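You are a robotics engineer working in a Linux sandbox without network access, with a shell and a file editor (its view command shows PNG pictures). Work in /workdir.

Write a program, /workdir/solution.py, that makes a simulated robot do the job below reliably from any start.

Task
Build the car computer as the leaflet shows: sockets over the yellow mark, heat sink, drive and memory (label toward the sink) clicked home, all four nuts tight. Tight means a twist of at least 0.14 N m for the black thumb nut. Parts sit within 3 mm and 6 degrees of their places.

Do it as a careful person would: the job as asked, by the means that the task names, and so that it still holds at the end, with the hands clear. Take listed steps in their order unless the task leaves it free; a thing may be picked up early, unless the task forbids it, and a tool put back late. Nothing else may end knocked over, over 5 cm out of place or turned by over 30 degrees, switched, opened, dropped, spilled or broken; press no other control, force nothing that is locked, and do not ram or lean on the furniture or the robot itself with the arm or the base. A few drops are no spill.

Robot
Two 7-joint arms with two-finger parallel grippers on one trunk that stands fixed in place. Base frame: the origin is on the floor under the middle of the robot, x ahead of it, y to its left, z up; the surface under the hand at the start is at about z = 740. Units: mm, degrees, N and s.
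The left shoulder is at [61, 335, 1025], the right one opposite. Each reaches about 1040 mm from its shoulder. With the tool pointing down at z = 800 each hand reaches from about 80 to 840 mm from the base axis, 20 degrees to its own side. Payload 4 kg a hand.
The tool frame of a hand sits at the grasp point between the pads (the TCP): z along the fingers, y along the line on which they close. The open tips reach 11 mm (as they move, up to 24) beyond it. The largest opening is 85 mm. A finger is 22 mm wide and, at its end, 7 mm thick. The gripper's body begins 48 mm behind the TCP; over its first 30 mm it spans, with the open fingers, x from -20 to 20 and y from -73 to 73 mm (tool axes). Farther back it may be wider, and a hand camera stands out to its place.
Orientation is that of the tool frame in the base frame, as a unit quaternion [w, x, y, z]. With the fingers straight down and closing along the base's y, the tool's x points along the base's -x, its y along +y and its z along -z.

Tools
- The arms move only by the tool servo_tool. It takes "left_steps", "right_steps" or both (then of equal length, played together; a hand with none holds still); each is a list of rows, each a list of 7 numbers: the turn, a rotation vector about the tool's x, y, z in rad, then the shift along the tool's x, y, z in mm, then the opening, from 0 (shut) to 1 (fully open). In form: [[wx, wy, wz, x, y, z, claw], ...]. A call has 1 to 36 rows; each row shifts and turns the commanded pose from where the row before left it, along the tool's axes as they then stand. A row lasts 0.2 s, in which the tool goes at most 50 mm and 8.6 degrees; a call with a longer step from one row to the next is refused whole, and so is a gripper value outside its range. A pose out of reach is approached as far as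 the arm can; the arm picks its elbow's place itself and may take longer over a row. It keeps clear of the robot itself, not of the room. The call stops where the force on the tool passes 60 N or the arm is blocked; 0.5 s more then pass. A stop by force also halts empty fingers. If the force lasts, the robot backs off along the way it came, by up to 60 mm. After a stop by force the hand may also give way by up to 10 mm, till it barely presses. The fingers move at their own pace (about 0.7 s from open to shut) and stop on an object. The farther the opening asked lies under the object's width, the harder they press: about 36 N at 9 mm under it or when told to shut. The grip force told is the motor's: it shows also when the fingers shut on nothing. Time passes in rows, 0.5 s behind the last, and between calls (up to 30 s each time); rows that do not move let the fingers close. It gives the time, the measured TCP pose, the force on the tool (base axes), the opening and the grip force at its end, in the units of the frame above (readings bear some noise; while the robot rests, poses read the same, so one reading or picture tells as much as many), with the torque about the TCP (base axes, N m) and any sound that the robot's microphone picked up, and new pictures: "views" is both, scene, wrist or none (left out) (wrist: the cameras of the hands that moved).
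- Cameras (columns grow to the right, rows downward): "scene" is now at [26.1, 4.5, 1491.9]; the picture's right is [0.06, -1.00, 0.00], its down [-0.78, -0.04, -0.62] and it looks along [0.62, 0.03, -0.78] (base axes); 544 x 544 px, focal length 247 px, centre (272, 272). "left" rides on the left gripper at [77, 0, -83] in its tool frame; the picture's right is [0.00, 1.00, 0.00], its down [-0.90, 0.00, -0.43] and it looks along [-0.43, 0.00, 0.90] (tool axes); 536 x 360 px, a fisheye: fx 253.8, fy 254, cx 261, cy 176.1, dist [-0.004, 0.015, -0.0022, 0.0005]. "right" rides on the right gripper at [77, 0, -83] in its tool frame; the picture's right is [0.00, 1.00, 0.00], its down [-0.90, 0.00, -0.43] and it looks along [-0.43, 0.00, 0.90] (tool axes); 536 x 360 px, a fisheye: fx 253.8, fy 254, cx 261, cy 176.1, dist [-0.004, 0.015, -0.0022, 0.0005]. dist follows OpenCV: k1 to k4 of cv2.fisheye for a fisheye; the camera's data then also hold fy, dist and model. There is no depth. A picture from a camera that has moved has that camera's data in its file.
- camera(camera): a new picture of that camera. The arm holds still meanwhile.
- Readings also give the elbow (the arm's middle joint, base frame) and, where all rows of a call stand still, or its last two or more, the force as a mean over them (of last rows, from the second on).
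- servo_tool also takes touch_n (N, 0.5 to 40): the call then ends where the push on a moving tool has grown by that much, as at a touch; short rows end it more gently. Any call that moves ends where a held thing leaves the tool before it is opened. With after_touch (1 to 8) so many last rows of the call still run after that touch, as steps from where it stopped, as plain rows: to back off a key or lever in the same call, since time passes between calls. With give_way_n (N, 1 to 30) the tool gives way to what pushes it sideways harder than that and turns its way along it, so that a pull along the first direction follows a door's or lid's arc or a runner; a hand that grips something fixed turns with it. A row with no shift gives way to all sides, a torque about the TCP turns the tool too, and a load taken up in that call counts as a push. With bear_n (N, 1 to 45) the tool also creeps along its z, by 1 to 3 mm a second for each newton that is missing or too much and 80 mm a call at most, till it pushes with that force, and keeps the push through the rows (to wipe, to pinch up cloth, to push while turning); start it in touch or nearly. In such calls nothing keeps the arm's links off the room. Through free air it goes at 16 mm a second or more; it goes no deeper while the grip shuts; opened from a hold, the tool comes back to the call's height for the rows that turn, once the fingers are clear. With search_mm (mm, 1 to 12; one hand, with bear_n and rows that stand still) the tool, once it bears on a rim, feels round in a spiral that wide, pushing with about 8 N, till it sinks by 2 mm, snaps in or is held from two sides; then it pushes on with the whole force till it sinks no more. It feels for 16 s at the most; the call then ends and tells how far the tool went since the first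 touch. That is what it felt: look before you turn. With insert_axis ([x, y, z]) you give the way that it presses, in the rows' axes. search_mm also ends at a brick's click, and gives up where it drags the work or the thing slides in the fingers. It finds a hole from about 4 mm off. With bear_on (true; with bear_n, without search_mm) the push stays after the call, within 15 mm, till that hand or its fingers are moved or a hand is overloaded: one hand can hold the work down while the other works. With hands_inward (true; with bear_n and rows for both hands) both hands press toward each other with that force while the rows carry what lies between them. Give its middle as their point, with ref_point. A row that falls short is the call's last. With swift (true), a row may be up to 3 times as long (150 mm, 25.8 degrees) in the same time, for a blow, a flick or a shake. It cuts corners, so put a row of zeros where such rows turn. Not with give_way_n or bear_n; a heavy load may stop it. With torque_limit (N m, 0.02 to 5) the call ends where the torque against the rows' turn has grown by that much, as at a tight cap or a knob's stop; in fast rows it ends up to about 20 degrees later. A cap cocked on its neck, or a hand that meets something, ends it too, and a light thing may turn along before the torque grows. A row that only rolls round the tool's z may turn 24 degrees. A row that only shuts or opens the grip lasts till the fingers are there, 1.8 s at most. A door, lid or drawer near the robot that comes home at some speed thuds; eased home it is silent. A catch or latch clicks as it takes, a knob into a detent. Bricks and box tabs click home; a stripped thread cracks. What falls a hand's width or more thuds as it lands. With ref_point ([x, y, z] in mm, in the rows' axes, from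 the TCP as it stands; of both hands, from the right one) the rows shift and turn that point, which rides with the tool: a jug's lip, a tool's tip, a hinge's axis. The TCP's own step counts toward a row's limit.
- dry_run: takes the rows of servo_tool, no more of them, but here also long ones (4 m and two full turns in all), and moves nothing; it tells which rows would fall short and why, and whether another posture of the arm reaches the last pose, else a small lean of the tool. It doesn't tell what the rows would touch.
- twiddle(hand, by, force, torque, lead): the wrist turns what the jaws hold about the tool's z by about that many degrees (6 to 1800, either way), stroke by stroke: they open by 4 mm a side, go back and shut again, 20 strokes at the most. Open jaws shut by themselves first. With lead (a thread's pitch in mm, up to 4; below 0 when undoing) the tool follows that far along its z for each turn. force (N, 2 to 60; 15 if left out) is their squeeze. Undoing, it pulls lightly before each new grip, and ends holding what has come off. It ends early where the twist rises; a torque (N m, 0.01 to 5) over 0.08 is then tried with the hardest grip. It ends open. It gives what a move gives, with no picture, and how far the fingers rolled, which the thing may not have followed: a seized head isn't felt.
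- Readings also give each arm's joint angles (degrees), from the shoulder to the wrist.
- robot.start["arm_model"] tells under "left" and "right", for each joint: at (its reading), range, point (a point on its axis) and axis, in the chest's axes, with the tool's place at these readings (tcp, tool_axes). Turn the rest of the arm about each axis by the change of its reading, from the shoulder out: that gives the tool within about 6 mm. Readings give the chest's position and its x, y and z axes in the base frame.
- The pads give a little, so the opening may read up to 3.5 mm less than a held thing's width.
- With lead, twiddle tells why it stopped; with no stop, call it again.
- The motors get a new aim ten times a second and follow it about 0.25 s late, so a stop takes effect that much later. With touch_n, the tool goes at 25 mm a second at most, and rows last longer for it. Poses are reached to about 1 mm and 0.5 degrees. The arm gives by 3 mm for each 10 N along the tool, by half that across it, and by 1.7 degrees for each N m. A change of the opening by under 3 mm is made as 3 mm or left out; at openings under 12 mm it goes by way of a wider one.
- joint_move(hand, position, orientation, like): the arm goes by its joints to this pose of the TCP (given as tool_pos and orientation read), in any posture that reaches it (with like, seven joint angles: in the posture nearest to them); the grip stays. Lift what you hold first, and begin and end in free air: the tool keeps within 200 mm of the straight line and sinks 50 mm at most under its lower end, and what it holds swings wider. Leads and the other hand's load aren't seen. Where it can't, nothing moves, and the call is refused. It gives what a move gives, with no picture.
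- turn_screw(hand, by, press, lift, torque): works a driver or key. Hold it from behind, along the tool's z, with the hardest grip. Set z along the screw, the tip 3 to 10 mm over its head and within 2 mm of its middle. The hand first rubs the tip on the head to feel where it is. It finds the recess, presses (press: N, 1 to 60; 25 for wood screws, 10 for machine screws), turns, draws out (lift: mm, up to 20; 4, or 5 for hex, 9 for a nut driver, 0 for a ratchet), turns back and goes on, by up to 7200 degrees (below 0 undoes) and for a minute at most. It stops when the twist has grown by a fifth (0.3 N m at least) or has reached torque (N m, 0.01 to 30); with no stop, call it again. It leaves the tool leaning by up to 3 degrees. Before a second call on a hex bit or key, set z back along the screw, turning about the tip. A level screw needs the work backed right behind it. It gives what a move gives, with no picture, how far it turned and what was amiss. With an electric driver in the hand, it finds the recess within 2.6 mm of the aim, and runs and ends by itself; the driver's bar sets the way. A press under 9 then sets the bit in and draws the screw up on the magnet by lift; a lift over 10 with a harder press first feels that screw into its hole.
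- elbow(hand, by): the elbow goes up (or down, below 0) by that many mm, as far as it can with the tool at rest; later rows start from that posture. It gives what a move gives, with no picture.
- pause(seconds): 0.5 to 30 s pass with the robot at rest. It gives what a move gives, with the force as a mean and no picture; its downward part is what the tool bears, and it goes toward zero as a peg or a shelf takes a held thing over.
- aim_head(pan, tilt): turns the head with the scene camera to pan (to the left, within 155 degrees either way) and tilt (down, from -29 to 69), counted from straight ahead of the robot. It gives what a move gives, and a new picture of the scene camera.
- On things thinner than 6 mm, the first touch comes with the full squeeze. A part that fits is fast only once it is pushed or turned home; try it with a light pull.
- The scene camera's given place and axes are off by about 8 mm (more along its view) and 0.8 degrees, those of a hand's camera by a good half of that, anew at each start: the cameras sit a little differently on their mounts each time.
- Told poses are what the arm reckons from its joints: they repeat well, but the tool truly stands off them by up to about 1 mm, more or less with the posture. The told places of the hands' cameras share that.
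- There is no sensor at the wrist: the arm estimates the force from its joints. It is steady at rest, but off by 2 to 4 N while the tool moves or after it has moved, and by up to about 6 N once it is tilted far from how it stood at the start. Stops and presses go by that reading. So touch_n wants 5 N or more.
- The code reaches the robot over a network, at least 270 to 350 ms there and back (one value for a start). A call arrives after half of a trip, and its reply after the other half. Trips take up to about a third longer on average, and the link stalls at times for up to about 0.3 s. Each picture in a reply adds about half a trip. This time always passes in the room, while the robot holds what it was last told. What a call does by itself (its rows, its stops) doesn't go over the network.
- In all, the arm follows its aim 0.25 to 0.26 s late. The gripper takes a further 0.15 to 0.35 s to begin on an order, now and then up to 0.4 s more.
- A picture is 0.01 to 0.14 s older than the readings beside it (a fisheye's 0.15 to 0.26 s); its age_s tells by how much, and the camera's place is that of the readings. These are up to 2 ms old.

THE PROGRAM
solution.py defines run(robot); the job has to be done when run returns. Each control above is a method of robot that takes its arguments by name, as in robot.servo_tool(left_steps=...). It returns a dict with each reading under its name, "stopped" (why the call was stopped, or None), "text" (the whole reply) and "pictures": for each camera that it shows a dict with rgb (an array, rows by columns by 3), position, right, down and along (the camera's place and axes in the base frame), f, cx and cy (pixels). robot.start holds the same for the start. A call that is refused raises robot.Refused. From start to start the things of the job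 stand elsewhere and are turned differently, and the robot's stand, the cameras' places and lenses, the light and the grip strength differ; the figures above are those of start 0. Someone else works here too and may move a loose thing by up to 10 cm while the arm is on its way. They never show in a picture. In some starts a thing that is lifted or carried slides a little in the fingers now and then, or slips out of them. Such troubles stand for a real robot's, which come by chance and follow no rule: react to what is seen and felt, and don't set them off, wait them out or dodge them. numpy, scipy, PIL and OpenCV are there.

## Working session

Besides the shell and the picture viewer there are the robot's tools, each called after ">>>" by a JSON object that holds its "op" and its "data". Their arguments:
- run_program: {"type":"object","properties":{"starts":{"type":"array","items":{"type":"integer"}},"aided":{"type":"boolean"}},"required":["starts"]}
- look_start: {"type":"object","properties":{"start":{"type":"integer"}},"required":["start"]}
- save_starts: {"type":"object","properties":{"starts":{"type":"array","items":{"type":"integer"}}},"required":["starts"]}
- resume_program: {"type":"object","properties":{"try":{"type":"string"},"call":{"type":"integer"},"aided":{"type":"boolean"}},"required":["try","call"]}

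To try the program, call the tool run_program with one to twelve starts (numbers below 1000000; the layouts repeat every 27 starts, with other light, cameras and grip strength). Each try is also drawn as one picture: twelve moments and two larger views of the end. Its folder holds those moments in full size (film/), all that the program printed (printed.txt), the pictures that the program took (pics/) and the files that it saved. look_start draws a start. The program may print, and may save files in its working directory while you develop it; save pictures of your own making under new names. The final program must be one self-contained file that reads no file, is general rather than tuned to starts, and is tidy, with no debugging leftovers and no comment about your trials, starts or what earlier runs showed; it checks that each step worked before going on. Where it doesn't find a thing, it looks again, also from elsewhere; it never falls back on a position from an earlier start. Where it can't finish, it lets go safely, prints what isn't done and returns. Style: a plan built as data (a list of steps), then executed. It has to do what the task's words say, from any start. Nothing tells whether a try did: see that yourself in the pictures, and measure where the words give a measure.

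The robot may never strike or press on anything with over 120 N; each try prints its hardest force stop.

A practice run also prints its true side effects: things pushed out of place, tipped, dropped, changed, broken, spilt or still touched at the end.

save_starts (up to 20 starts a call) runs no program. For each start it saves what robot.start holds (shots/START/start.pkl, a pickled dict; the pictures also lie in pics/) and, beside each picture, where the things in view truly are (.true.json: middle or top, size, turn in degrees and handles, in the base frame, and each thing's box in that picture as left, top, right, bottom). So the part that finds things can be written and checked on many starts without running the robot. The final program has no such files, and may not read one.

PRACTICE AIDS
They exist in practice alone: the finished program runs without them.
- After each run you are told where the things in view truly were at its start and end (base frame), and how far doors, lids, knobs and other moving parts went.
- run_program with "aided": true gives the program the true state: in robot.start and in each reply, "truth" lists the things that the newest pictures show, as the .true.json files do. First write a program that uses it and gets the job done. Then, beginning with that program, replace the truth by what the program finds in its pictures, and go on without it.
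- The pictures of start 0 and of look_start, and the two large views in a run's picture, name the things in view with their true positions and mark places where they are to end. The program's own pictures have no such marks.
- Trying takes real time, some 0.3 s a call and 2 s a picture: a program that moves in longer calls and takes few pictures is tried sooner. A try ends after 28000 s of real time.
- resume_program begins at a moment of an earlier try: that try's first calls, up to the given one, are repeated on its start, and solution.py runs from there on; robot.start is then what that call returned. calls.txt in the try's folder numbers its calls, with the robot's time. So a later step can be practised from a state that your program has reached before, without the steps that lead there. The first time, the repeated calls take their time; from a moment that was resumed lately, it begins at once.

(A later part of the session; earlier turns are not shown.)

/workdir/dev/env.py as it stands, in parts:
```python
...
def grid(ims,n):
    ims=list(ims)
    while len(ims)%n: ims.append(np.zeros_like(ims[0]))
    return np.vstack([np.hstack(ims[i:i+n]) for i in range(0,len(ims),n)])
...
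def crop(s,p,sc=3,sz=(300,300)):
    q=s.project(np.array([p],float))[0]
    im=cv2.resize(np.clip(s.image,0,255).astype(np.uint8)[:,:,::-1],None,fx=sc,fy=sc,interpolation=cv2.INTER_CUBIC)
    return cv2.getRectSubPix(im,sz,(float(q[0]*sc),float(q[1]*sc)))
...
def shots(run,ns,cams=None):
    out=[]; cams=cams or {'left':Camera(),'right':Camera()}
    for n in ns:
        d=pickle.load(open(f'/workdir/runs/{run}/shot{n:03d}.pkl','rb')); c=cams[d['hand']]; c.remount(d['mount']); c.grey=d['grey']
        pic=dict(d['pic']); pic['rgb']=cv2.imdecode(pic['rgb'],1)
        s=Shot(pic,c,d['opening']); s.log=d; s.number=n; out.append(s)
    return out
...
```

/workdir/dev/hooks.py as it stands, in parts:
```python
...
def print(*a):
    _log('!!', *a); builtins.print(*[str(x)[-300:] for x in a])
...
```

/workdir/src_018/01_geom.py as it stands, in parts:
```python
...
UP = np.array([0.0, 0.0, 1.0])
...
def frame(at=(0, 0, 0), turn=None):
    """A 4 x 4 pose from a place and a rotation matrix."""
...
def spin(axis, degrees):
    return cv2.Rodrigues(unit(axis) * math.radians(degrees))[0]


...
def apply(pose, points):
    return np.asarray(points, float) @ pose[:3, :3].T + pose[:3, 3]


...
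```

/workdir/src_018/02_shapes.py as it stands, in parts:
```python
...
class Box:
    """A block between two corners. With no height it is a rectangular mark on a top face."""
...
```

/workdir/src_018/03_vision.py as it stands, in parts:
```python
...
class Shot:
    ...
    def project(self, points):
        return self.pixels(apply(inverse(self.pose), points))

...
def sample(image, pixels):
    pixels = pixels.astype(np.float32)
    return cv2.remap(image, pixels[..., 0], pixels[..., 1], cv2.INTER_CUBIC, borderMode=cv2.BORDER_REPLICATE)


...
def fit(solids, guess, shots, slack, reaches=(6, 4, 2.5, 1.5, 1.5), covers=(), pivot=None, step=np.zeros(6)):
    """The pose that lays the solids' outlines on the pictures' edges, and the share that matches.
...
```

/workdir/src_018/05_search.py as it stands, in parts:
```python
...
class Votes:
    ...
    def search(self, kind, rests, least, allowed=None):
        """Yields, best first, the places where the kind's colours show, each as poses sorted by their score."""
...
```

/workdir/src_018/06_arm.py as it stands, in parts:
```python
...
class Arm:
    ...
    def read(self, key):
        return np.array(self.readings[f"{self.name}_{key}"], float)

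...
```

```bash
cd /workdir; cat > dev/nuts.py <<'EOF'
import re,glob,sys
for d in sorted(sum((glob.glob(f'/workdir/runs/{r}_*') for r in sys.argv[1:]),[])):
    on=False;o=''
    for l in open(d+'/log.txt'):
        if 'begin nut' in l: on=True
        if not on: continue
        m=re.search(r' home \[\s*(\S+)\s+(\S+)\s+(\S+?)\s*\]',l)
        if m:
            if o: print(o)
            h=list(map(float,m.groups())); o=f"{d[-7:]} {h[2]:.1f}: "; continue
        m=re.search(r'[lr] (servo|twidd) \d+ (\S+?)=(\S+).*?\[\s*(\S+)\s+(\S+)\s+(\S+?)\s*\] j.*F \[\s*(\S+)\s+(\S+)\s+(\S+?)\s*\]',l)
        if m and o and abs(float(m[4])-h[0])<8 and abs(float(m[5])-h[1])<8:
            t='S' if 'search' in l else 'T' if m[1]=='twidd' else m[2][0]
            o+=f"{t}{float(m[6])-h[2]:.1f}"+(f"({float(m[4])-h[0]:.1f},{float(m[5])-h[1]:.1f})" if t=='S' else '')
            if t=='T': o+='/'+re.search(r'rolled: (-?\d+)',l)[1]
            o+=' '
        if '!!' in l and 'built' not in l: o+='!! '
    if o: print(o)
EOF
python3 dev/nuts.py 017 018
```

```text
start15 845.2: t8.6 t8.6 b8.6 S5.1(1.5,1.7) b5.0 T3.3/900 T-0.6/900 T-0.7/373 T-0.5/2 
start15 844.4: t4.8 b4.7 T3.7/890 T1.2/900 T1.3/383 T0.2/2 
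start15 846.1: t7.4 b7.4 S3.7(-1.3,1.1) b3.7 T3.8/900 T-0.5/900 T-0.6/399 T-1.5/1 
start15 845.7: t4.9 b4.9 T2.3/900 T-1.0/900 T-0.7/373 T-0.6/1 
_start1 844.9: t4.5 b4.4 T3.2/880 T1.5/900 T0.3/399 T0.3/1 
_start1 844.8: t4.8 b4.8 T3.5/880 T1.6/900 T1.5/399 T0.1/1 
_start1 846.4: t6.6 b3.4 b3.4 T1.0/890 T0.1/900 T-0.6/398 T-0.9/11 
_start1 847.1: t3.1 b3.1 T1.6/900 T-1.5/900 T-1.1/379 T-1.3/0 
!! !! 
start12 846.3: t3.8 b3.8 T3.0/880 T0.7/900 T-0.7/411 T-0.6/0 
start20 844.8: t7.5 t4.8 t4.8 b4.8 T2.4/900 T0.6/900 T1.1/337 T0.4/1 
start20 845.2: t4.8 b4.8 T2.7/900 T2.2/890 T-0.3/398 T0.0/2 
start20 845.7: t6.9 t6.9 b6.7 S3.6(-4.0,3.5) b3.4 T1.8/900 T1.1/900 T-0.1/342 T0.1/2 
start20 845.0: t8.2 t5.2 b5.2 T2.5/900 T1.7/900 T2.2/383 T1.3/1 
start23 830.7: t7.8 t7.8 b7.8 S7.6(-0.9,-0.9) 
start23 830.9: t7.3 t7.3 b7.3 S7.1(-2.2,-1.2) !! 
start23 834.9: t5.7 t5.9 b5.6 T1.6/900 T-1.4/900 T0.1/331 T-0.6/1 
start23 835.1: t5.6 b3.1 T1.0/900 T-1.0/900 T0.6/379 T-0.9/2 
start23 834.8: t3.4 b3.4 T1.5/900 T-0.8/900 T-1.4/342 T-0.1/2 
start23 834.5: t4.0 b4.0 T2.1/900 T0.4/900 T0.1/358 T0.2/1 
_start3 845.4: t3.9 b3.9 T1.5/880 T0.9/900 T-0.3/373 T-0.2/1 
_start3 845.5: t4.3 b4.3 T2.8/900 T-0.2/900 T1.6/373 T-0.5/1 
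_start3 847.2: t3.4 b3.4 T1.1/900 T0.0/900 T-1.3/373 T-1.5/2 
_start3 846.6: t7.7 t7.7 b7.7 S4.2(-1.7,1.4) b4.2 T1.5/900 T0.7/900 T-0.9/330 T-0.6/1 
_start5 844.6: t4.5 b4.5 T2.1/900 T1.6/900 T0.2/320 T0.3/1 
_start5 846.0: t3.5 b3.5 T1.7/890 T-0.3/900 T0.1/383 T-1.0/21 
_start5 846.0: t7.6 t7.6 b7.6 S3.9(-1.1,1.1) b3.9 T2.0/890 T0.9/720 T0.4/578 T-0.2/1 !! 
_start5 848.3: t6.9 t6.9 b6.9 S3.1(-2.2,0.9) b3.1 T0.0/900 T-1.2/900 T-4.1/377 T-2.7/1 
```

```bash
cd /workdir; sed -n '/begin nut 1/,/home/p' runs/018_start23/log.txt | cut -c1-200 | head -14; sed -n '/would not go in/,$p' runs/018_start23/log.txt | grep -E 'PICK|hold|measure|home|refresh' | head -12 | cut -c1-200; for r in runs/018_start*; do grep -h 'hold #' $r/log.txt | grep -oE 'vs\[[^y]*' | awk -F'[[,]' '{printf "%s ", $4}'; echo; done
```

```text
[342|648] === begin nut 1
[348|659]  refresh #86,87 cpu 0.8 thumb nut(535.6,-415.9,739.8 y-19.6 t0.2) m1.19 vs[1,0,0 y-180.0 T0] | loose {'he': 0, 'sp': 0, 'th': 4}
[348|659]  route final=True cpu 0.0
[348|659]  PICK right thumb nut cost 0 (535.6,-415.9,739.8 y80.4 t0.2) -> (530.9,58.2,802.3 y130.6 t0.0) lean 0,0 grasp [ 0.   0.  28.2]
[349|663]   r servo 10 [ 535.1 -415.8  791.5] j[ 13.  41. -11.] l0 e1336 F [-1.3 -0.8  0.8] w33.6 
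[350|663]  measure #88 thumb nut True share 0.53 moved [ 0.9 -0.5 -0.2] 0.1deg -> (536.5,-416.4,739.6 y80.4 t0.2)  vs[1,-0,0 y-180.0 T0]
[351|665]   r servo 1 [ 536.  -416.   781.3] j[ 13.  40. -11.] l0 e1331 F [-0.9 -0.8  2.2] w33.6 
[352|666]   r servo 4 touch_n=11 [ 536.3 -416.1  767.6] j[ 14.  39. -11.] l0 e1323 F [-2.2 -0.3  2.9] w33.6 
[353|668]   r servo 1 [ 536.1 -416.1  767.6] j[ 14.  38. -11.] l0 e1323 F [-2.1 -0.1  3.1] w21.6 
[354|670]   r servo 4 [ 536.8 -415.9  781.9] j[ 13.  40. -11.] l0 e1331 F [-0.1  0.  -1. ] w21.6 
[355|675]   r servo 22 [531.   57.6 876.7] j[ 20.  71. -11.] l0 e1289 F [-0.9 -0.8  1.6] w21.6 
[356|675]  hold #89 share 0.55 change [-0.1  0.2  1.2] [ 0.1 -0.  -0. ] total [-0.1 -0.3  1.4] [ 0.1 -0.  -0. ]  vs[1,0,1 y-130.0 T0]
[356|675]  measure #89 top plate True share 0.72 moved [-0.5 -0.2  0.2] 0.6deg -> (486.9,3.6,803.2 y0.3 t0.1)  vs[-0,-0,-4 y-89.0 T0]
[357|677]   r servo 4 [530.7  57.5 844.7] j[ 20.  66. -12.] l0 e1280 F [-0.8  0.1  1.4] w21.6 
[388|738]  measure #93,94 top plate True share 0.75 moved [-1.4  1.2  2.1] 0.4deg -> (489.0,5.5,805.5 y0.6 t0.4)  vs[-1,-0,-1 y-90.0 T0]
[404|769]  refresh #98,99 cpu 0.8 thumb nut(535.2,-415.6,739.6 y-21.4 t0.1) m1.26 vs[0,0,0 y-176.0 T0] | loose {'he': 0, 'sp': 0, 'th': 4}
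[404|769]  PICK right thumb nut cost 0 (535.2,-415.6,739.6 y78.6 t0.1) -> (532.5,59.9,805.1 y130.6 t0.0) lean 0,0 grasp [ 0.   0.  28.2]
[406|774]  measure #100 thumb nut True share 0.60 moved [-0.1 -0.3 -0.1] 0.1deg -> (535.1,-415.9,739.4 y78.6 t0.1)  vs[0,0,-0 y-176.0 T0]
[413|787]  hold #101 share 0.42 change [ 0.   0.3 -0.5] [-0.  0. -0.] total [ 0.   0.3 -0.9] [-0.  0. -0.]  vs[-0,-0,-2 y-124.0 T0]
[413|787]  measure #101 top plate True share 0.76 moved [ 1.9  0.5 -0. ] 0.4deg -> (490.9,6.0,805.5 y0.3 t0.0)  vs[1,-0,-2 y-90.0 T0]
[415|789]  hold #102 share 0.45 change [ 0.  -0.2 -0.2] [-0.1 -0.  -0. ] total [ 0.   0.1 -1.1] [-0.1 -0.  -0. ]  vs[0,0,-2 y-124.0 T0]
[415|789]  measure #102 top plate True share 0.74 moved [ 0.3 -0.9  0.1] 0.4deg -> (491.3,5.1,805.6 y0.6 t0.0)  vs[1,-1,-1 y-90.0 T0]
[416|791]  home [534.7  59.6 834.9]
[438|1023]  refresh #103,104 cpu 3.1 thumb nut(533.7,-108.5,739.4 y-173.9 t2.1) m1.26 vs[-1,0,-0 y-13.0 T0] thumb nut(532.5,-157.3,754.4 y-3.5 t179.9) m1.12 vs[-1,-0,-0 y-79.0 T180] | loose {'he': 0, 
[438|1023]  PICK left thumb nut cost 4 (533.7,-108.5,739.4 y36.1 t2.1) -> (535.9,-48.4,805.6 y50.6 t0.0) lean 2,0 grasp [ 0.   0.  28.2]
[440|1030]  measure #105 thumb nut True share 0.71 moved [-0.1 -0.2 -0.1] 0.1deg -> (533.5,-108.8,739.3 y36.1 t2.0)  vs[-1,0,-0 y-13.0 T0]
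-1  -2  -1  -1  -1  -1  -1  -1  -7  -7  -6  -6  
-0  -1  -0  0  -1  -1  -1  -1  -1  -1  -1  -0  -1  -0  -1  -2  -1  -1  -2  -0  -1  -1  -1  -2  -2  -1  -2  -2  -2  
-1  -1  -0  -1  -1  -2  -2  -2  -1  -1  -0  -1  0  0  -1  -2  -0  -1  -1  -1  -1  -1  -2  
-1  -1  -1  -1  -1  -0  
-0  -0  -0  1  -0  -0  -1  -1  -1  -1  -0  -0  -1  -1  0  -0  -1  -1  -0  -1  -0  -1  0  -0  -2  -3  0  -0  
-0  0  1  0  -0  -0  -1  -1  -0  -0  -0  -1  -1  -1  -1  -0  -1  -2  1  1  1  0  -2  -2  0  -1  -1  -2  -1  -0  0  0  
-1  -1  -1  -0  -1  -1  -2  -2  
-0  -1  -0  1  0  -0  -2  -2  0  -0  0  0  -0  0  -0  13  14  -2  -2  -2  -1  -1  -2  -1  -1  -1  -1  
-1  -1  0  -1  -1  -1  -1  -1  -1  -1  -1  -1  -1  -1  -2  -1  -2  -2  -0  -2  -2  -2  -2  -2  -2  -3  -3  
```

```bash
cd /workdir; grep -n -B12 -A14 -E 'hold #.*vs\[[-0-9]+,[-0-9]+,13' runs/018_start3/log.txt | cut -c1-190; grep -h 'hold #' runs/018_start*/log.txt runs/017*/log.txt | grep -vE ' T(0|1|90|180|91|89)\]' | cut -c1-170
```

```text
233-[324|643]   r servo 1 [ 508.  -147.   795.4] j[-38.  80. 144.] l58 e1198 F [3.5 2.8 3.1] w19.9 
234-[325|644]   r servo 4 [ 516.3 -161.8  806.2] j[-38.  83. 143.] l58 e1200 F [1.7 2.4 1.5] w19.9 
235-[331|657]  refresh #87,88 cpu 0.9 spacer(496.9,-128.4,751.2 y-9.3 t0.2) m1.13 vs[0,-0,-0 y-173.0 T0] | loose {'he': 0, 'sp': 1, 'th': 4}
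236-[331|657]  route final=True cpu 0.0
237-[331|657]  PICK right spacer cost 0 (496.9,-128.4,751.2 y110.7 t0.2) -> (543.9,-32.7,768.9 y119.9 t0.0) lean 0,0 grasp [ 0.   0.  51.4]
238-[332|661]   r servo 9 [ 497.1 -128.2  832.9] j[-26.  50.  18.] l0 e1346 F [ 1.3  1.1 -0.5] w23.4 
239-[333|661]  measure #89 spacer True share 0.98 moved [ 0.2 -0.3 -0. ] 0.2deg -> (497.1,-128.7,751.2 y110.8 t0.2)  vs[0,-1,-0 y-173.0 T0]
240-[334|663]   r servo 1 [ 497.5 -128.5  823.7] j[-26.  49.  19.] l0 e1342 F [0.8 1.7 0.7] w23.4 
241-[335|665]   r servo 7 touch_n=11 [ 497.6 -128.9  801.9] j[-27.  46.  20.] l0 e1332 F [-0.3  0.3  0.6] w23.4 
242-[336|666]   r servo 1 [ 496.9 -128.9  802.5] j[-27.  46.  19.] l0 e1333 F [ 1.4  1.4 -1. ] w11.2 
243-[337|668]   r servo 4 [ 497.6 -128.3  817.1] j[-26.  48.  18.] l0 e1339 F [ 1.1  0.8 -2.1] w11.2 
244-[338|671]   r servo 9 [543.8 -32.5 899.3] j[-23.  69.  14.] l0 e1324 F [ 0.3  0.2 -0.7] w11.2 
245:[339|671]  hold #90 share 0.26 change [0. 0. 0.] [0. 0. 0.] total [-0.  -0.4  0.2] [0. 0. 0.]  vs[-0,-1,13 y-171.0 T1]
246-[339|671]  measure #90 base plate True share 0.77 moved [ 0.9  0.3 -0.4] 0.4deg -> (588.8,21.6,756.9 y0.3 t0.1)  vs[1,-0,-1 y-90.0 T0]
247-[340|673]   r servo 2 [544.7 -33.  880.7] j[-23.  67.  15.] l0 e1318 F [-1.3  0.3  1.3] w11.2 
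248-[341|673]  hold #91 share 0.29 change [0. 0. 0.] [0. 0. 0.] total [-0.  -0.4  0.2] [0. 0. 0.]  vs[-0,-0,14 y-171.0 T1]
249-[341|673]  measure #91 base plate True share 0.78 moved [0.2 0.5 0.2] 0.1deg -> (588.9,22.1,757.1 y0.4 t0.0)  vs[1,0,-1 y-90.0 T0]
250-[342|674]   r servo 1 [544.2 -32.2 879. ] j[-23.  66.  15.] l0 e1318 F [-1.2  0.3  0.7] w11.2 
251-[342|674]  home [544.9 -32.4 820. ]
252-[343|677]   r servo 7 touch_n=9 [544.3 -32.4 870. ] j[-23.  65.  15.] l0 e1315 F [-0.4  0.1  1.6] w11.2 
253-[344|680]   r servo 14 touch_n=9 [544.2 -32.6 835. ] j[-24.  60.  16.] l0 e1303 F [-2.1  0.3  2.2] w11.2 stopped in row 12 (right hand): TOUCH; the commanded pose now lies on the row's l
254-[345|682]   r servo 4 touch_n=9 [544.2 -32.6 835. ] j[-24.  60.  16.] l0 e1302 F [-2.2  0.9  2.1] w11.2 stopped in row 3 (right hand): TOUCH; the commanded pose now lies on the row's lin
255-[346|683]   r servo 5 bear_n=8 [544.3 -32.6 835. ] j[-24.  60.  16.] l0 e1303 F [-4.3 -0.2  7.2] w11.2 
256-[347|700]   r servo 5 bear_n=8 search_mm=2 [544.6 -32.6 834.7] j[-23.  60.  15.] l0 e1305 F [-2.4  2.3  6.9] w11.2 
257-[347|700]      TEXT [ 45.2  47.9  26.2  77.5 -22.6  59.5  14.6] ["right joints allow a turn about the tool's z of: [210.0, -210.0]", 'the right tool went since the first touch: [0.3, 0.0
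258-[348|702]   r servo 1 [544.6 -32.6 834.7] j[-23.  60.  15.] l0 e1305 F [ 0.5  1.8 -0.2] w19.9 
259-[349|704]   r servo 5 [544.6 -34.4 861.2] j[-21.  63.  14.] l0 e1316 F [ 0.4  1.2 -1.9] w19.9 
[456|876]  hold #120 share 1.00 change [-0.2  0.4  0.2] [0.5 0.1 0. ] total [-0.2  0.5  0.2] [0.5 0.1 0. ]  vs[-0,0,-0 y-137.0 T179]
[647|1243]  hold #171 share 0.58 change [-0.2  0.2 -0.3] [-0.1 -0.  -0. ] total [-0.2 -0.4  0.1] [-0.1 -0.  -0. ]  vs[-1,0,-1 y70.0 T2]
[365|693]  hold #91 share 0.66 change [-0.1  0.3  0.7] [ 0.3 -0.  -0. ] total [ 0.  -0.1  1.4] [ 0.1 -0.   0. ]  vs[1,0,1 y-127.0 T3]
[367|696]  hold #92 share 0.32 change [ 0.1 -0.3 -0.7] [-0.4  0.   0. ] total [ 0.1 -0.4  0.7] [-0.3  0.   0. ]  vs[0,1,0 y-128.0 T3]
[446|1040]  hold #106 share 0.76 change [-0.1  0.   0.5] [-0.1 -0.   0. ] total [-0.1  0.3  0.1] [-0.1 -0.   0. ]  vs[-1,0,0 y1.0 T2]
[448|1042]  hold #107 share 0.58 change [ 0.   0.1 -1. ] [-0.3 -0.  -0. ] total [-0.1  0.4 -1. ] [-0.3 -0.   0. ]  vs[-2,0,-1 y1.0 T2]
[509|1523]  hold #116 share 0.66 change [ 0.1 -0.4  0. ] [-0.1 -0.   0. ] total [ 0.1 -0.3 -0. ] [-0.1 -0.   0. ]  vs[1,-0,-1 y-1.0 T92]
[168|348]  hold #50 share 0.94 change [0.  0.2 0.3] [0.2 0.  0.1] total [ 0.  -0.1  0. ] [0.2 0.  0.1]  vs[-0,-1,-0 y180.0 T2]
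[321|637]  hold #86 share 0.97 change [-0.  -0.6 -0. ] [-1.4  0.   0. ] total [-0. -1.  0.] [-1.4  0.   0. ]  vs[1,-1,-0 y-172.0 T2]
[132|256]  hold #39 share 0.79 change [-0.1  0.1  0.5] [-0.3 -0.   0.1] total [-0.1 -0.1  0.9] [-0.3 -0.   0.1]  vs[0,-1,0 y-180.0 T2]
[134|259]  hold #40 share 0.50 change [-0.1 -0.4 -0.4] [0.1 0.  0.1] total [-0.2 -0.5  0.4] [-0.2 -0.   0.2]  vs[-0,-1,-1 y-180.0 T2]
[311|614]  hold #88 share 0.67 change [-0.  -0.7  1.2] [-0.3 -0.2  0.4] total [-0.   0.1  0.6] [-0.3 -0.2  0.4]  vs[-1,1,-2 y179.0 T7]
[313|617]  hold #89 share 0.28 change [0. 0. 0.] [-0. -0. -0.] total [-0.   0.1  0.6] [-0.3 -0.2  0.4]  vs[-1,0,-3 y179.0 T7]
```

```bash
cd /workdir; cat > /tmp/v.py <<'EOF'
exec(open('/workdir/dev/env.py').read())
ims=[]
sol=[Box((-0.5,-33.8,5),(0.5,33.8,30),"any"),Box((-0.5,-33.8,0),(0.5,33.8,5),"any")]
for ns,up in (([58,59],1),([62,63],1),([94,95,96],-1)):
    S=shots('018_start0',ns); T=S[0].log['truth']['blue memory card'][0]; c=np.array(T['centre'],float); best=None
    for yaw in range(0,360,6):
        R=spin(UP,yaw)@spin((0,1,0),-90*up); p=frame(c-R@(0,0,15),R)
        p,sh=fit([Box((-0.5,-33.8,5),(0.5,33.8,30),"blue"),Box((-0.5,-33.8,0),(0.5,33.8,0.1),"any")],p,S,(1,1,.3,.3,.3,4),(4,3,2,1.5))
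        if best is None or sh>best[1]: best=p,sh
    p=best[0]; print(best[1],apply(p,(0,0,15))-c)
    g=np.stack(np.meshgrid(np.arange(-40,40,1/8),np.arange(35,-5,-1/8)),-1)
    s=S[0]; im=np.clip(sample(s.image,s.project(apply(p,np.dstack([np.full(g.shape[:2],1.2*up),g])))),0,255).astype(np.uint8)[:,:,::-1].copy()
    for k in range(-40,41,5): cv2.line(im,((k+40)*8,0),((k+40)*8,10 if k%10 else 20),(255,255,255))
    for k in range(-5,36,5): cv2.line(im,(0,(35-k)*8),(10 if k%10 else 20,(35-k)*8),(255,255,255))
    ims.append(im)
cv2.imwrite('/workdir/v/a.png',grid(ims,2))
EOF
python3 /tmp/v.py
```

```text
0.9444444444444444 [ 2.16428072 -0.61292034 -0.79835674]
0.8854166666666666 [ 1.81664719 -0.00094274 -0.73391818]
0.7534722222222222 [-0.33771473  0.81718308 -0.18505452]
```

View /workdir/v/a.png

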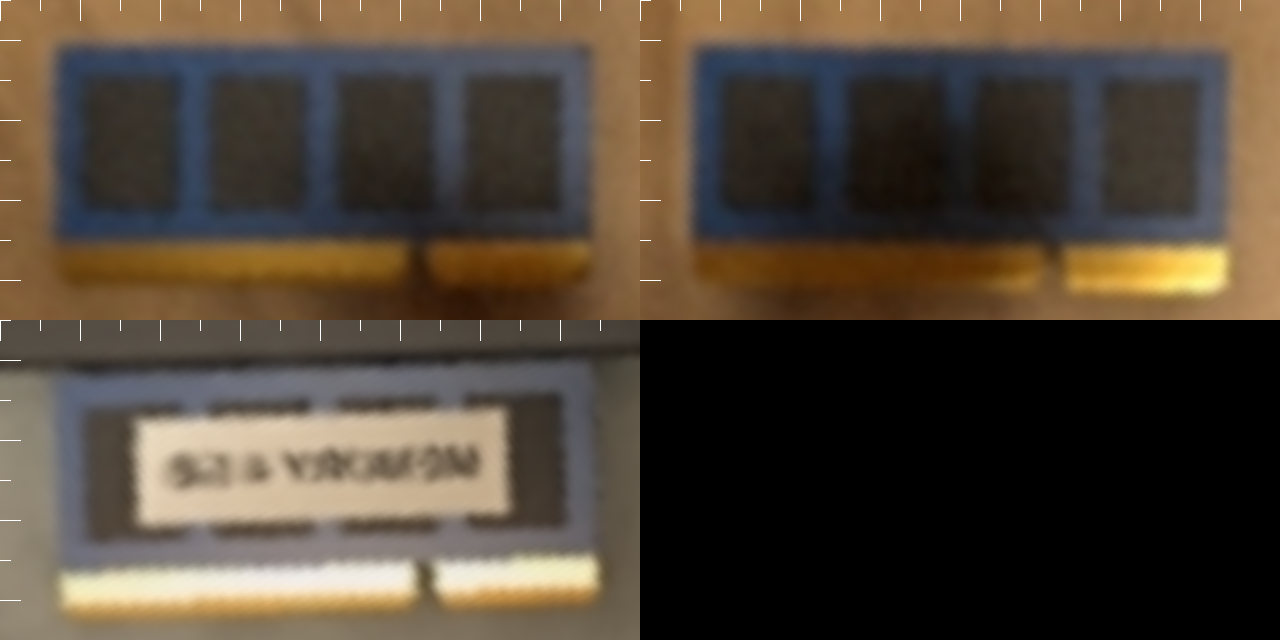

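```bash
cd /workdir; cat > /tmp/v.py <<'EOF'
exec(open('/workdir/dev/env.py').read())
ims=[]
for run,ns in (('017_start7',[82,84,85,86,87,33,35,53]),):
  for s in shots(run,ns):
    c=s.log['truth']['blue heat sink'][0]['centre']; im=crop(s,c,3,(320,280)); ims.append((255*(im/255.)**.6).astype(np.uint8))
for run,ns in (('018_start24',range(42,50)),):
  for s in shots(run,ns):
    c=s.log['truth']['red flash drive'][0]['centre']; ims.append(crop(s,c,3,(160,140)))
cv2.imwrite('/workdir/v/a.png',np.vstack([grid(ims[:8],4),grid(ims[8:],8)]))
EOF
python3 /tmp/v.py;  sed -n '/begin drive/,/drive done/p' runs/018_start24/log.txt | grep -E 'refresh|PICK|DROP|height_in' | cut -c1-170
```

```text
[136|247]  refresh #38,39 cpu 0.7 flash drive(509.5,266.3,752.8 y-0.2 t0.3) m1.12 vs[1,-1,-1 y-90.0 T0] | loose {'he': 0, 'sp': 4, 'th': 4}
[136|247]  PICK left flash drive cost 4 (509.5,266.3,752.8 y-0.2 t0.3) -> (589.3,-12.5,770.7 y0.0 t0.0) lean 0,0 grasp [ 0.   0.  43.4]
[145|263]  DROPPED flash drive [509.8 266.3 869.5]
[152|275]  height_in #41,42 flash drive None share 0.24  vs[81,-279,17 y-90.0 T0]
[161|294]  height_in #41,42,43,44,45 flash drive None share 0.18  vs[81,-279,17 y-90.0 T0]
[177|325]  refresh #46,47,48,49,50 cpu 1.6 flash drive(509.6,266.8,752.6 y0.1 t0.4) m1.10 vs[1,-0,-1 y-90.0 T0] | loose {'he': 0, 'sp': 4, 'th': 4}
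[177|325]  PICK left flash drive cost 5 (509.6,266.8,752.6 y0.1 t0.4) -> (589.2,-12.1,770.4 y-0.3 t0.0) lean 0,0 grasp [ 0.   0.  43.4]
```

View /workdir/v/a.png

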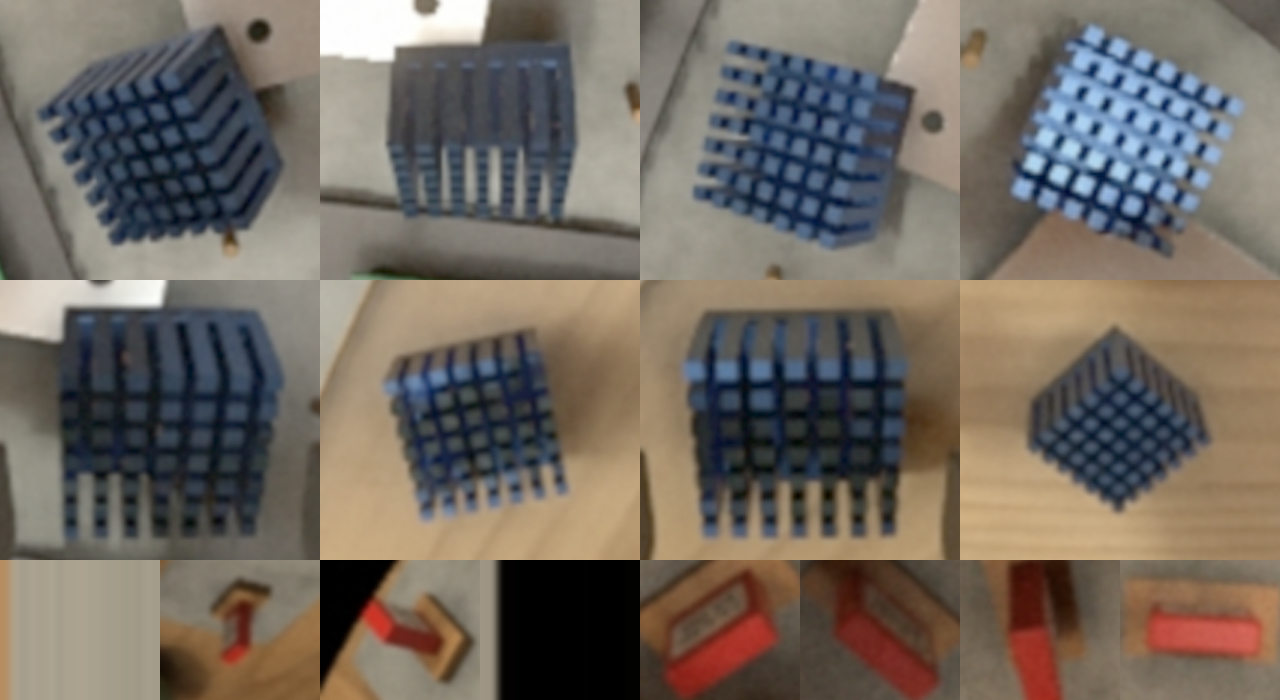

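```bash
cd /workdir && wc -l src/* dev/* && cat src/00_head* src/01_geom* src/02_shapes*
```

```text
    21 src/00_head.py
    92 src/01_geom.py
   181 src/02_shapes.py
   185 src/03_vision.py
   175 src/04_parts.py
   221 src/05_search.py
   324 src/06_arm.py
   169 src/07_bench.py
   146 src/08_planner.py
   437 src/09_job.py
    60 dev/ba.py
     9 dev/basetrack.py
    18 dev/cal_off.py
     7 dev/drops.py
    39 dev/e1.py
    17 dev/e2.py
    61 dev/e3.py
    44 dev/e4.py
    36 dev/e5.py
    35 dev/e6.py
    34 dev/e7.py
    37 dev/e8.py
    71 dev/env.py
    22 dev/fall_off.py
    19 dev/fk.py
    25 dev/holds.py
   138 dev/hooks.py
    67 dev/kin_off.py
    45 dev/lib0.py
     2 dev/m1.pkl
    63 dev/meas1.py
    26 dev/meas2.py
    13 dev/meas3.py
     3 dev/mk.sh
    14 dev/mounts.pkl
    18 dev/nuts.py
    17 dev/ortho0.py
    42 dev/plan_off.py
     2 dev/pr.sh
    19 dev/seat_off.py
     1 dev/short.py
     1 dev/starts.py
    16 dev/stock_off.py
     7 dev/sub.py
     3 dev/sum.sh
    24 dev/t.py
    70 dev/util.py
    13 dev/wall.py
  3089 total
"""Builds the car computer: finds the parts with the hand cameras, fits them in the leaflet's order."""
import contextlib
import functools
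import itertools
import math
import re
from collections import namedtuple

import cv2
import numpy as np
from scipy.spatial.transform import Rotation


class Trouble(Exception):
    """Something did not go as it should."""


class Blocked(Trouble):
    """A hand could not get to where it was sent."""


# ---------------------------------------------------------------- geometry

UP = np.array([0.0, 0.0, 1.0])


def unit(v):
    v = np.asarray(v, float)
    return v / np.maximum(np.linalg.norm(v, axis=-1, keepdims=True), 1e-9)


def wrap(angle):
    return (angle + 180.0) % 360.0 - 180.0


def frame(at=(0, 0, 0), turn=None):
    """A 4 x 4 pose from a place and a rotation matrix."""
    pose = np.eye(4)
    pose[:3, 3] = at
    if turn is not None:
        pose[:3, :3] = turn
    return pose


def spin(axis, degrees):
    return cv2.Rodrigues(unit(axis) * math.radians(degrees))[0]


def rotation(vector):
    """The rotation matrix of a rotation vector in degrees."""
    return cv2.Rodrigues(np.radians(np.asarray(vector, float)))[0]


def rotation_vector(turn):
    return Rotation.from_matrix(turn).as_rotvec(degrees=True)


def swing(a, b):
    """The shortest rotation that takes direction a to direction b."""
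    a, b = unit(a), unit(b)
    axis = np.cross(a, b)
    if np.linalg.norm(axis) < 1e-9:
        return np.eye(3) if a @ b > 0 else spin(np.cross(a, [0.6, 0.8, 0.0]), 180)
    return spin(axis, angle_between(a, b))


def angle_between(a, b):
    return math.degrees(math.acos(np.clip(unit(a) @ unit(b), -1, 1)))


def inverse(pose):
    return np.linalg.inv(pose)


def apply(pose, points):
    return np.asarray(points, float) @ pose[:3, :3].T + pose[:3, 3]


def shifted(pose, by):
    return frame(pose[:3, 3] + by, pose[:3, :3])


def raised(pose, height):
    return shifted(pose, height * UP)


def nudged(pose, step):
    """The pose shifted by step[:3] and turned about its origin by step[3:], in its own axes."""
    return pose @ frame(step[:3], rotation(step[3:6]))


def heading(v):
    return math.degrees(math.atan2(v[1], v[0]))


def tilt_of(pose):
    return angle_between(pose[:3, 2], UP)


def flat(x, y, z, yaw):
    return frame((x, y, z), spin(UP, yaw))


def levelled(pose):
    return frame(pose[:3, 3], swing(pose[:3, 2], UP) @ pose[:3, :3])


def gap(a, b):
    """Distance and angle between two poses."""
    return (np.linalg.norm(a[:3, 3] - b[:3, 3]),
            np.linalg.norm(rotation_vector(a[:3, :3].T @ b[:3, :3])))


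# ---------------------------------------------------------------- shapes

# How the log of (red, green, blue) changes on stepping onto a thing of each colour.
TINTS = {
    "dark": (-0.33, -0.33, -0.33), "light": (0.33, 0.33, 0.33), "green": (-0.8, 1.0, -0.2),
    "brass": (0.5, 0.5, -1.0), "red": (1.0, -0.6, -0.4), "blue": (-1.0, 0.0, 0.8),
    "dark blue": (-0.9, -0.1, 0.4),
    "not green": (0.8, -1.0, 0.2), "any": (0.0, 0.0, 0.0),
}


def steps_along(length, pitch=2.0):
    count = max(3, min(24, int(length / pitch)))
    return (np.arange(count) + 0.5) / count


class Box:
    """A block between two corners. With no height it is a rectangular mark on a top face."""

    def __init__(self, low, high, tint=None):
        self.low, self.high, self.tint = np.array(low, float), np.array(high, float), tint

    def outline(self, eye):
        """Points, tangents and inward directions of the outline as seen from eye."""
        bounds, middle, found = (self.low, self.high), (self.low + self.high) / 2, []
        faces = (eye < self.low, eye > self.high)
        if self.low[2] == self.high[2] and not faces[1][2]:
            return found
        for k in range(3):
            i, j, length = (k + 1) % 3, (k + 2) % 3, self.high[k] - self.low[k]
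            for a, b in ((0, 0), (0, 1), (1, 0), (1, 1)):
                front_i = faces[a][i] and (self.low[2] < self.high[2] or i == 2)
                front_j = faces[b][j] and (self.low[2] < self.high[2] or j == 2)
                if length < 2.5 or front_i == front_j:
                    continue
                share = steps_along(length)
                points = np.tile(middle, (len(share), 1))
                points[:, i], points[:, j] = bounds[a][i], bounds[b][j]
                points[:, k] = self.low[k] + 0.6 + share * (length - 1.2)
                inward = middle - points
                inward[:, k] = 0
                found.append((points, np.tile(np.eye(3)[k], (len(share), 1)), unit(inward)))
        return found

    def blocks(self, eye, points, margin):
        """Whether the block, grown by margin, lies between eye and each point."""
        ray = points - eye
        ray[np.abs(ray) < 1e-9] = 1e-9
        a, b = (self.low - margin - eye) / ray, (self.high + margin - eye) / ray
        enter, leave = np.minimum(a, b).max(1), np.maximum(a, b).min(1)
        return (enter < leave) & (enter < 1) & (leave > 0) & (self.high[2] > self.low[2])

    def corners(self):
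        return np.array([(x, y, z) for x in (self.low[0], self.high[0])
                         for y in (self.low[1], self.high[1]) for z in (self.low[2], self.high[2])])

    def skeleton(self):
        """Points along all edges."""
        corners = self.corners()
        return np.concatenate([np.linspace(corners[a], corners[a | bit], 2 + int(math.dist(*corners[[a, a | bit]]) / 4))
                               for a in range(8) for bit in (1, 2, 4) if not a & bit])

    def distance(self, points):
        beyond = np.maximum(self.low - points, points - self.high)
        return np.linalg.norm(np.maximum(beyond, 0), axis=1) + np.minimum(beyond.max(1), 0)


class Rod:
    """An upright cylinder. With no height it is a round mark or a hole's rim on a top face."""

    def __init__(self, x, y, radius, z0, z1, tint=None):
        self.middle, self.radius, self.z0, self.z1, self.tint = np.array([x, y], float), radius, z0, z1, tint

    def ring(self, z, count):
        angle = np.arange(count) * 2 * math.pi / count
        outward = np.c_[np.cos(angle), np.sin(angle), np.zeros(count)]
        return np.r_[self.middle, z] + self.radius * outward, outward

    def outline(self, eye):
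        found, centre = [], np.r_[self.middle, (self.z0 + self.z1) / 2]
        for z, cap_seen in ((self.z1, eye[2] > self.z1), (self.z0, eye[2] < self.z0)):
            points, outward = self.ring(z, 32 if self.radius > 5 else 20)
            if self.z0 == self.z1:
                return [(points, np.cross(UP, outward), -outward)] if cap_seen else []
            keep = (((eye - points) * outward).sum(1) > 0) != cap_seen
            found.append((points[keep], np.cross(UP, outward[keep]), unit(centre - points[keep])))
        away = eye[:2] - self.middle
        if np.hypot(*away) > 1.5 * self.radius and self.z1 - self.z0 > 3:
            half = math.acos(self.radius / np.hypot(*away))
            z = self.z0 + steps_along(self.z1 - self.z0) * (self.z1 - self.z0)
            for angle in (math.atan2(away[1], away[0]) + half, math.atan2(away[1], away[0]) - half):
                outward = np.tile([math.cos(angle), math.sin(angle), 0.0], (len(z), 1))
                points = np.c_[np.tile(self.middle, (len(z), 1)), z] + self.radius * outward
                found.append((points, np.tile(UP, (len(z), 1)), -outward))
        return found

    def blocks(self, eye, points, margin):
        ray, start = points - eye, eye[:2] - self.middle
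        ray[np.abs(ray) < 1e-9] = 1e-9
        a, b = (ray[:, :2] ** 2).sum(1), ray[:, :2] @ start
        square = b * b - a * (start @ start - (self.radius + margin) ** 2)
        root = np.sqrt(np.maximum(square, 0))
        low, high = (self.z0 - margin - eye[2]) / ray[:, 2], (self.z1 + margin - eye[2]) / ray[:, 2]
        enter = np.maximum((-b - root) / a, np.minimum(low, high))
        leave = np.minimum((-b + root) / a, np.maximum(low, high))
        return (square > 0) & (enter < leave) & (enter < 1) & (leave > 0) & (self.z1 > self.z0)

    def corners(self):
        return np.r_[self.ring(self.z0, 16)[0], self.ring(self.z1, 16)[0]]

    def skeleton(self):
        count = 2 + int((self.z1 - self.z0) / max(self.radius, 5))
        return np.concatenate([self.ring(z, 16 if self.radius > 3 else 4)[0]
                               for z in np.linspace(self.z0, self.z1, count)])

    def distance(self, points):
        beyond = np.c_[np.hypot(*(points[:, :2] - self.middle).T) - self.radius,
                       np.maximum(self.z0 - points[:, 2], points[:, 2] - self.z1)]
        return np.linalg.norm(np.maximum(beyond, 0), axis=1) + np.minimum(beyond.max(1), 0)


def hidden(solids, pose, eye, points, margin):
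    """Which points the solids at this pose hide from the eye (all in the base frame)."""
    back = inverse(pose)
    eye, points = apply(back, eye), apply(back, points)
    blocked = np.zeros(len(points), bool)
    for solid in solids:
        blocked |= solid.blocks(eye, points, margin)
    return blocked


def corners_of(solids):
    return np.concatenate([solid.corners() for solid in solids])


def tip_reach(opening):
    """How far the finger tips reach beyond the TCP at this opening."""
    return math.sqrt(57.15 ** 2 - (opening / 2 - 5.4) ** 2) - 32.7


def finger_solids(opening):
    """The gripper's body, links and pads in its tool frame."""
    half, tip = opening / 2, tip_reach(opening)
    solids = [Box((-20, -48, -80), (20, 48, -48))]
    for side in (1, -1):
        for width, inner, outer, z0, z1 in ((11, half, half + 7.5, tip - 38, tip),
                                            (8, half + 5, half + 14, tip - 38, tip - 12),
                                            (14, half + 1, half + 32, tip - 58, tip - 36),
                                            (20, min(half, 14), max(half + 31, 62), -80, tip - 52)):
            y0, y1 = sorted((side * inner, side * outer))
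            solids.append(Box((-width, y0, z0), (width, y1, z1)))
    return solids


class Body:
    """Solids together with points along their edges, for distances between bodies."""

    def __init__(self, solids):
        self.solids, self.points = solids, np.concatenate([solid.skeleton() for solid in solids])
        self.corners, self.bounds = corners_of(solids), Box(self.points.min(0), self.points.max(0))

    def distance(self, points):
        return np.min([solid.distance(points) for solid in self.solids], axis=0)

    def nearest(self, points, most):
        """The least distance of the points, or `most` if that is less."""
        points = points[self.bounds.distance(points) < most]
        return min(most, self.distance(points).min()) if len(points) else most

    def apart(self, other, offset, most):
        """The distance to another body whose pose in this one's frame is offset."""
        most = self.nearest(apply(offset, other.points), most)
        return other.nearest(apply(inverse(offset), self.points), most)


@functools.lru_cache(maxsize=None)
def hand_body(opening):
    """The fingers with the wrist and the camera."""
    return Body([*finger_solids(opening), Rod(0, 0, 46, -320, -78), Box((40, -48, -112), (101, 48, -76))])
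```

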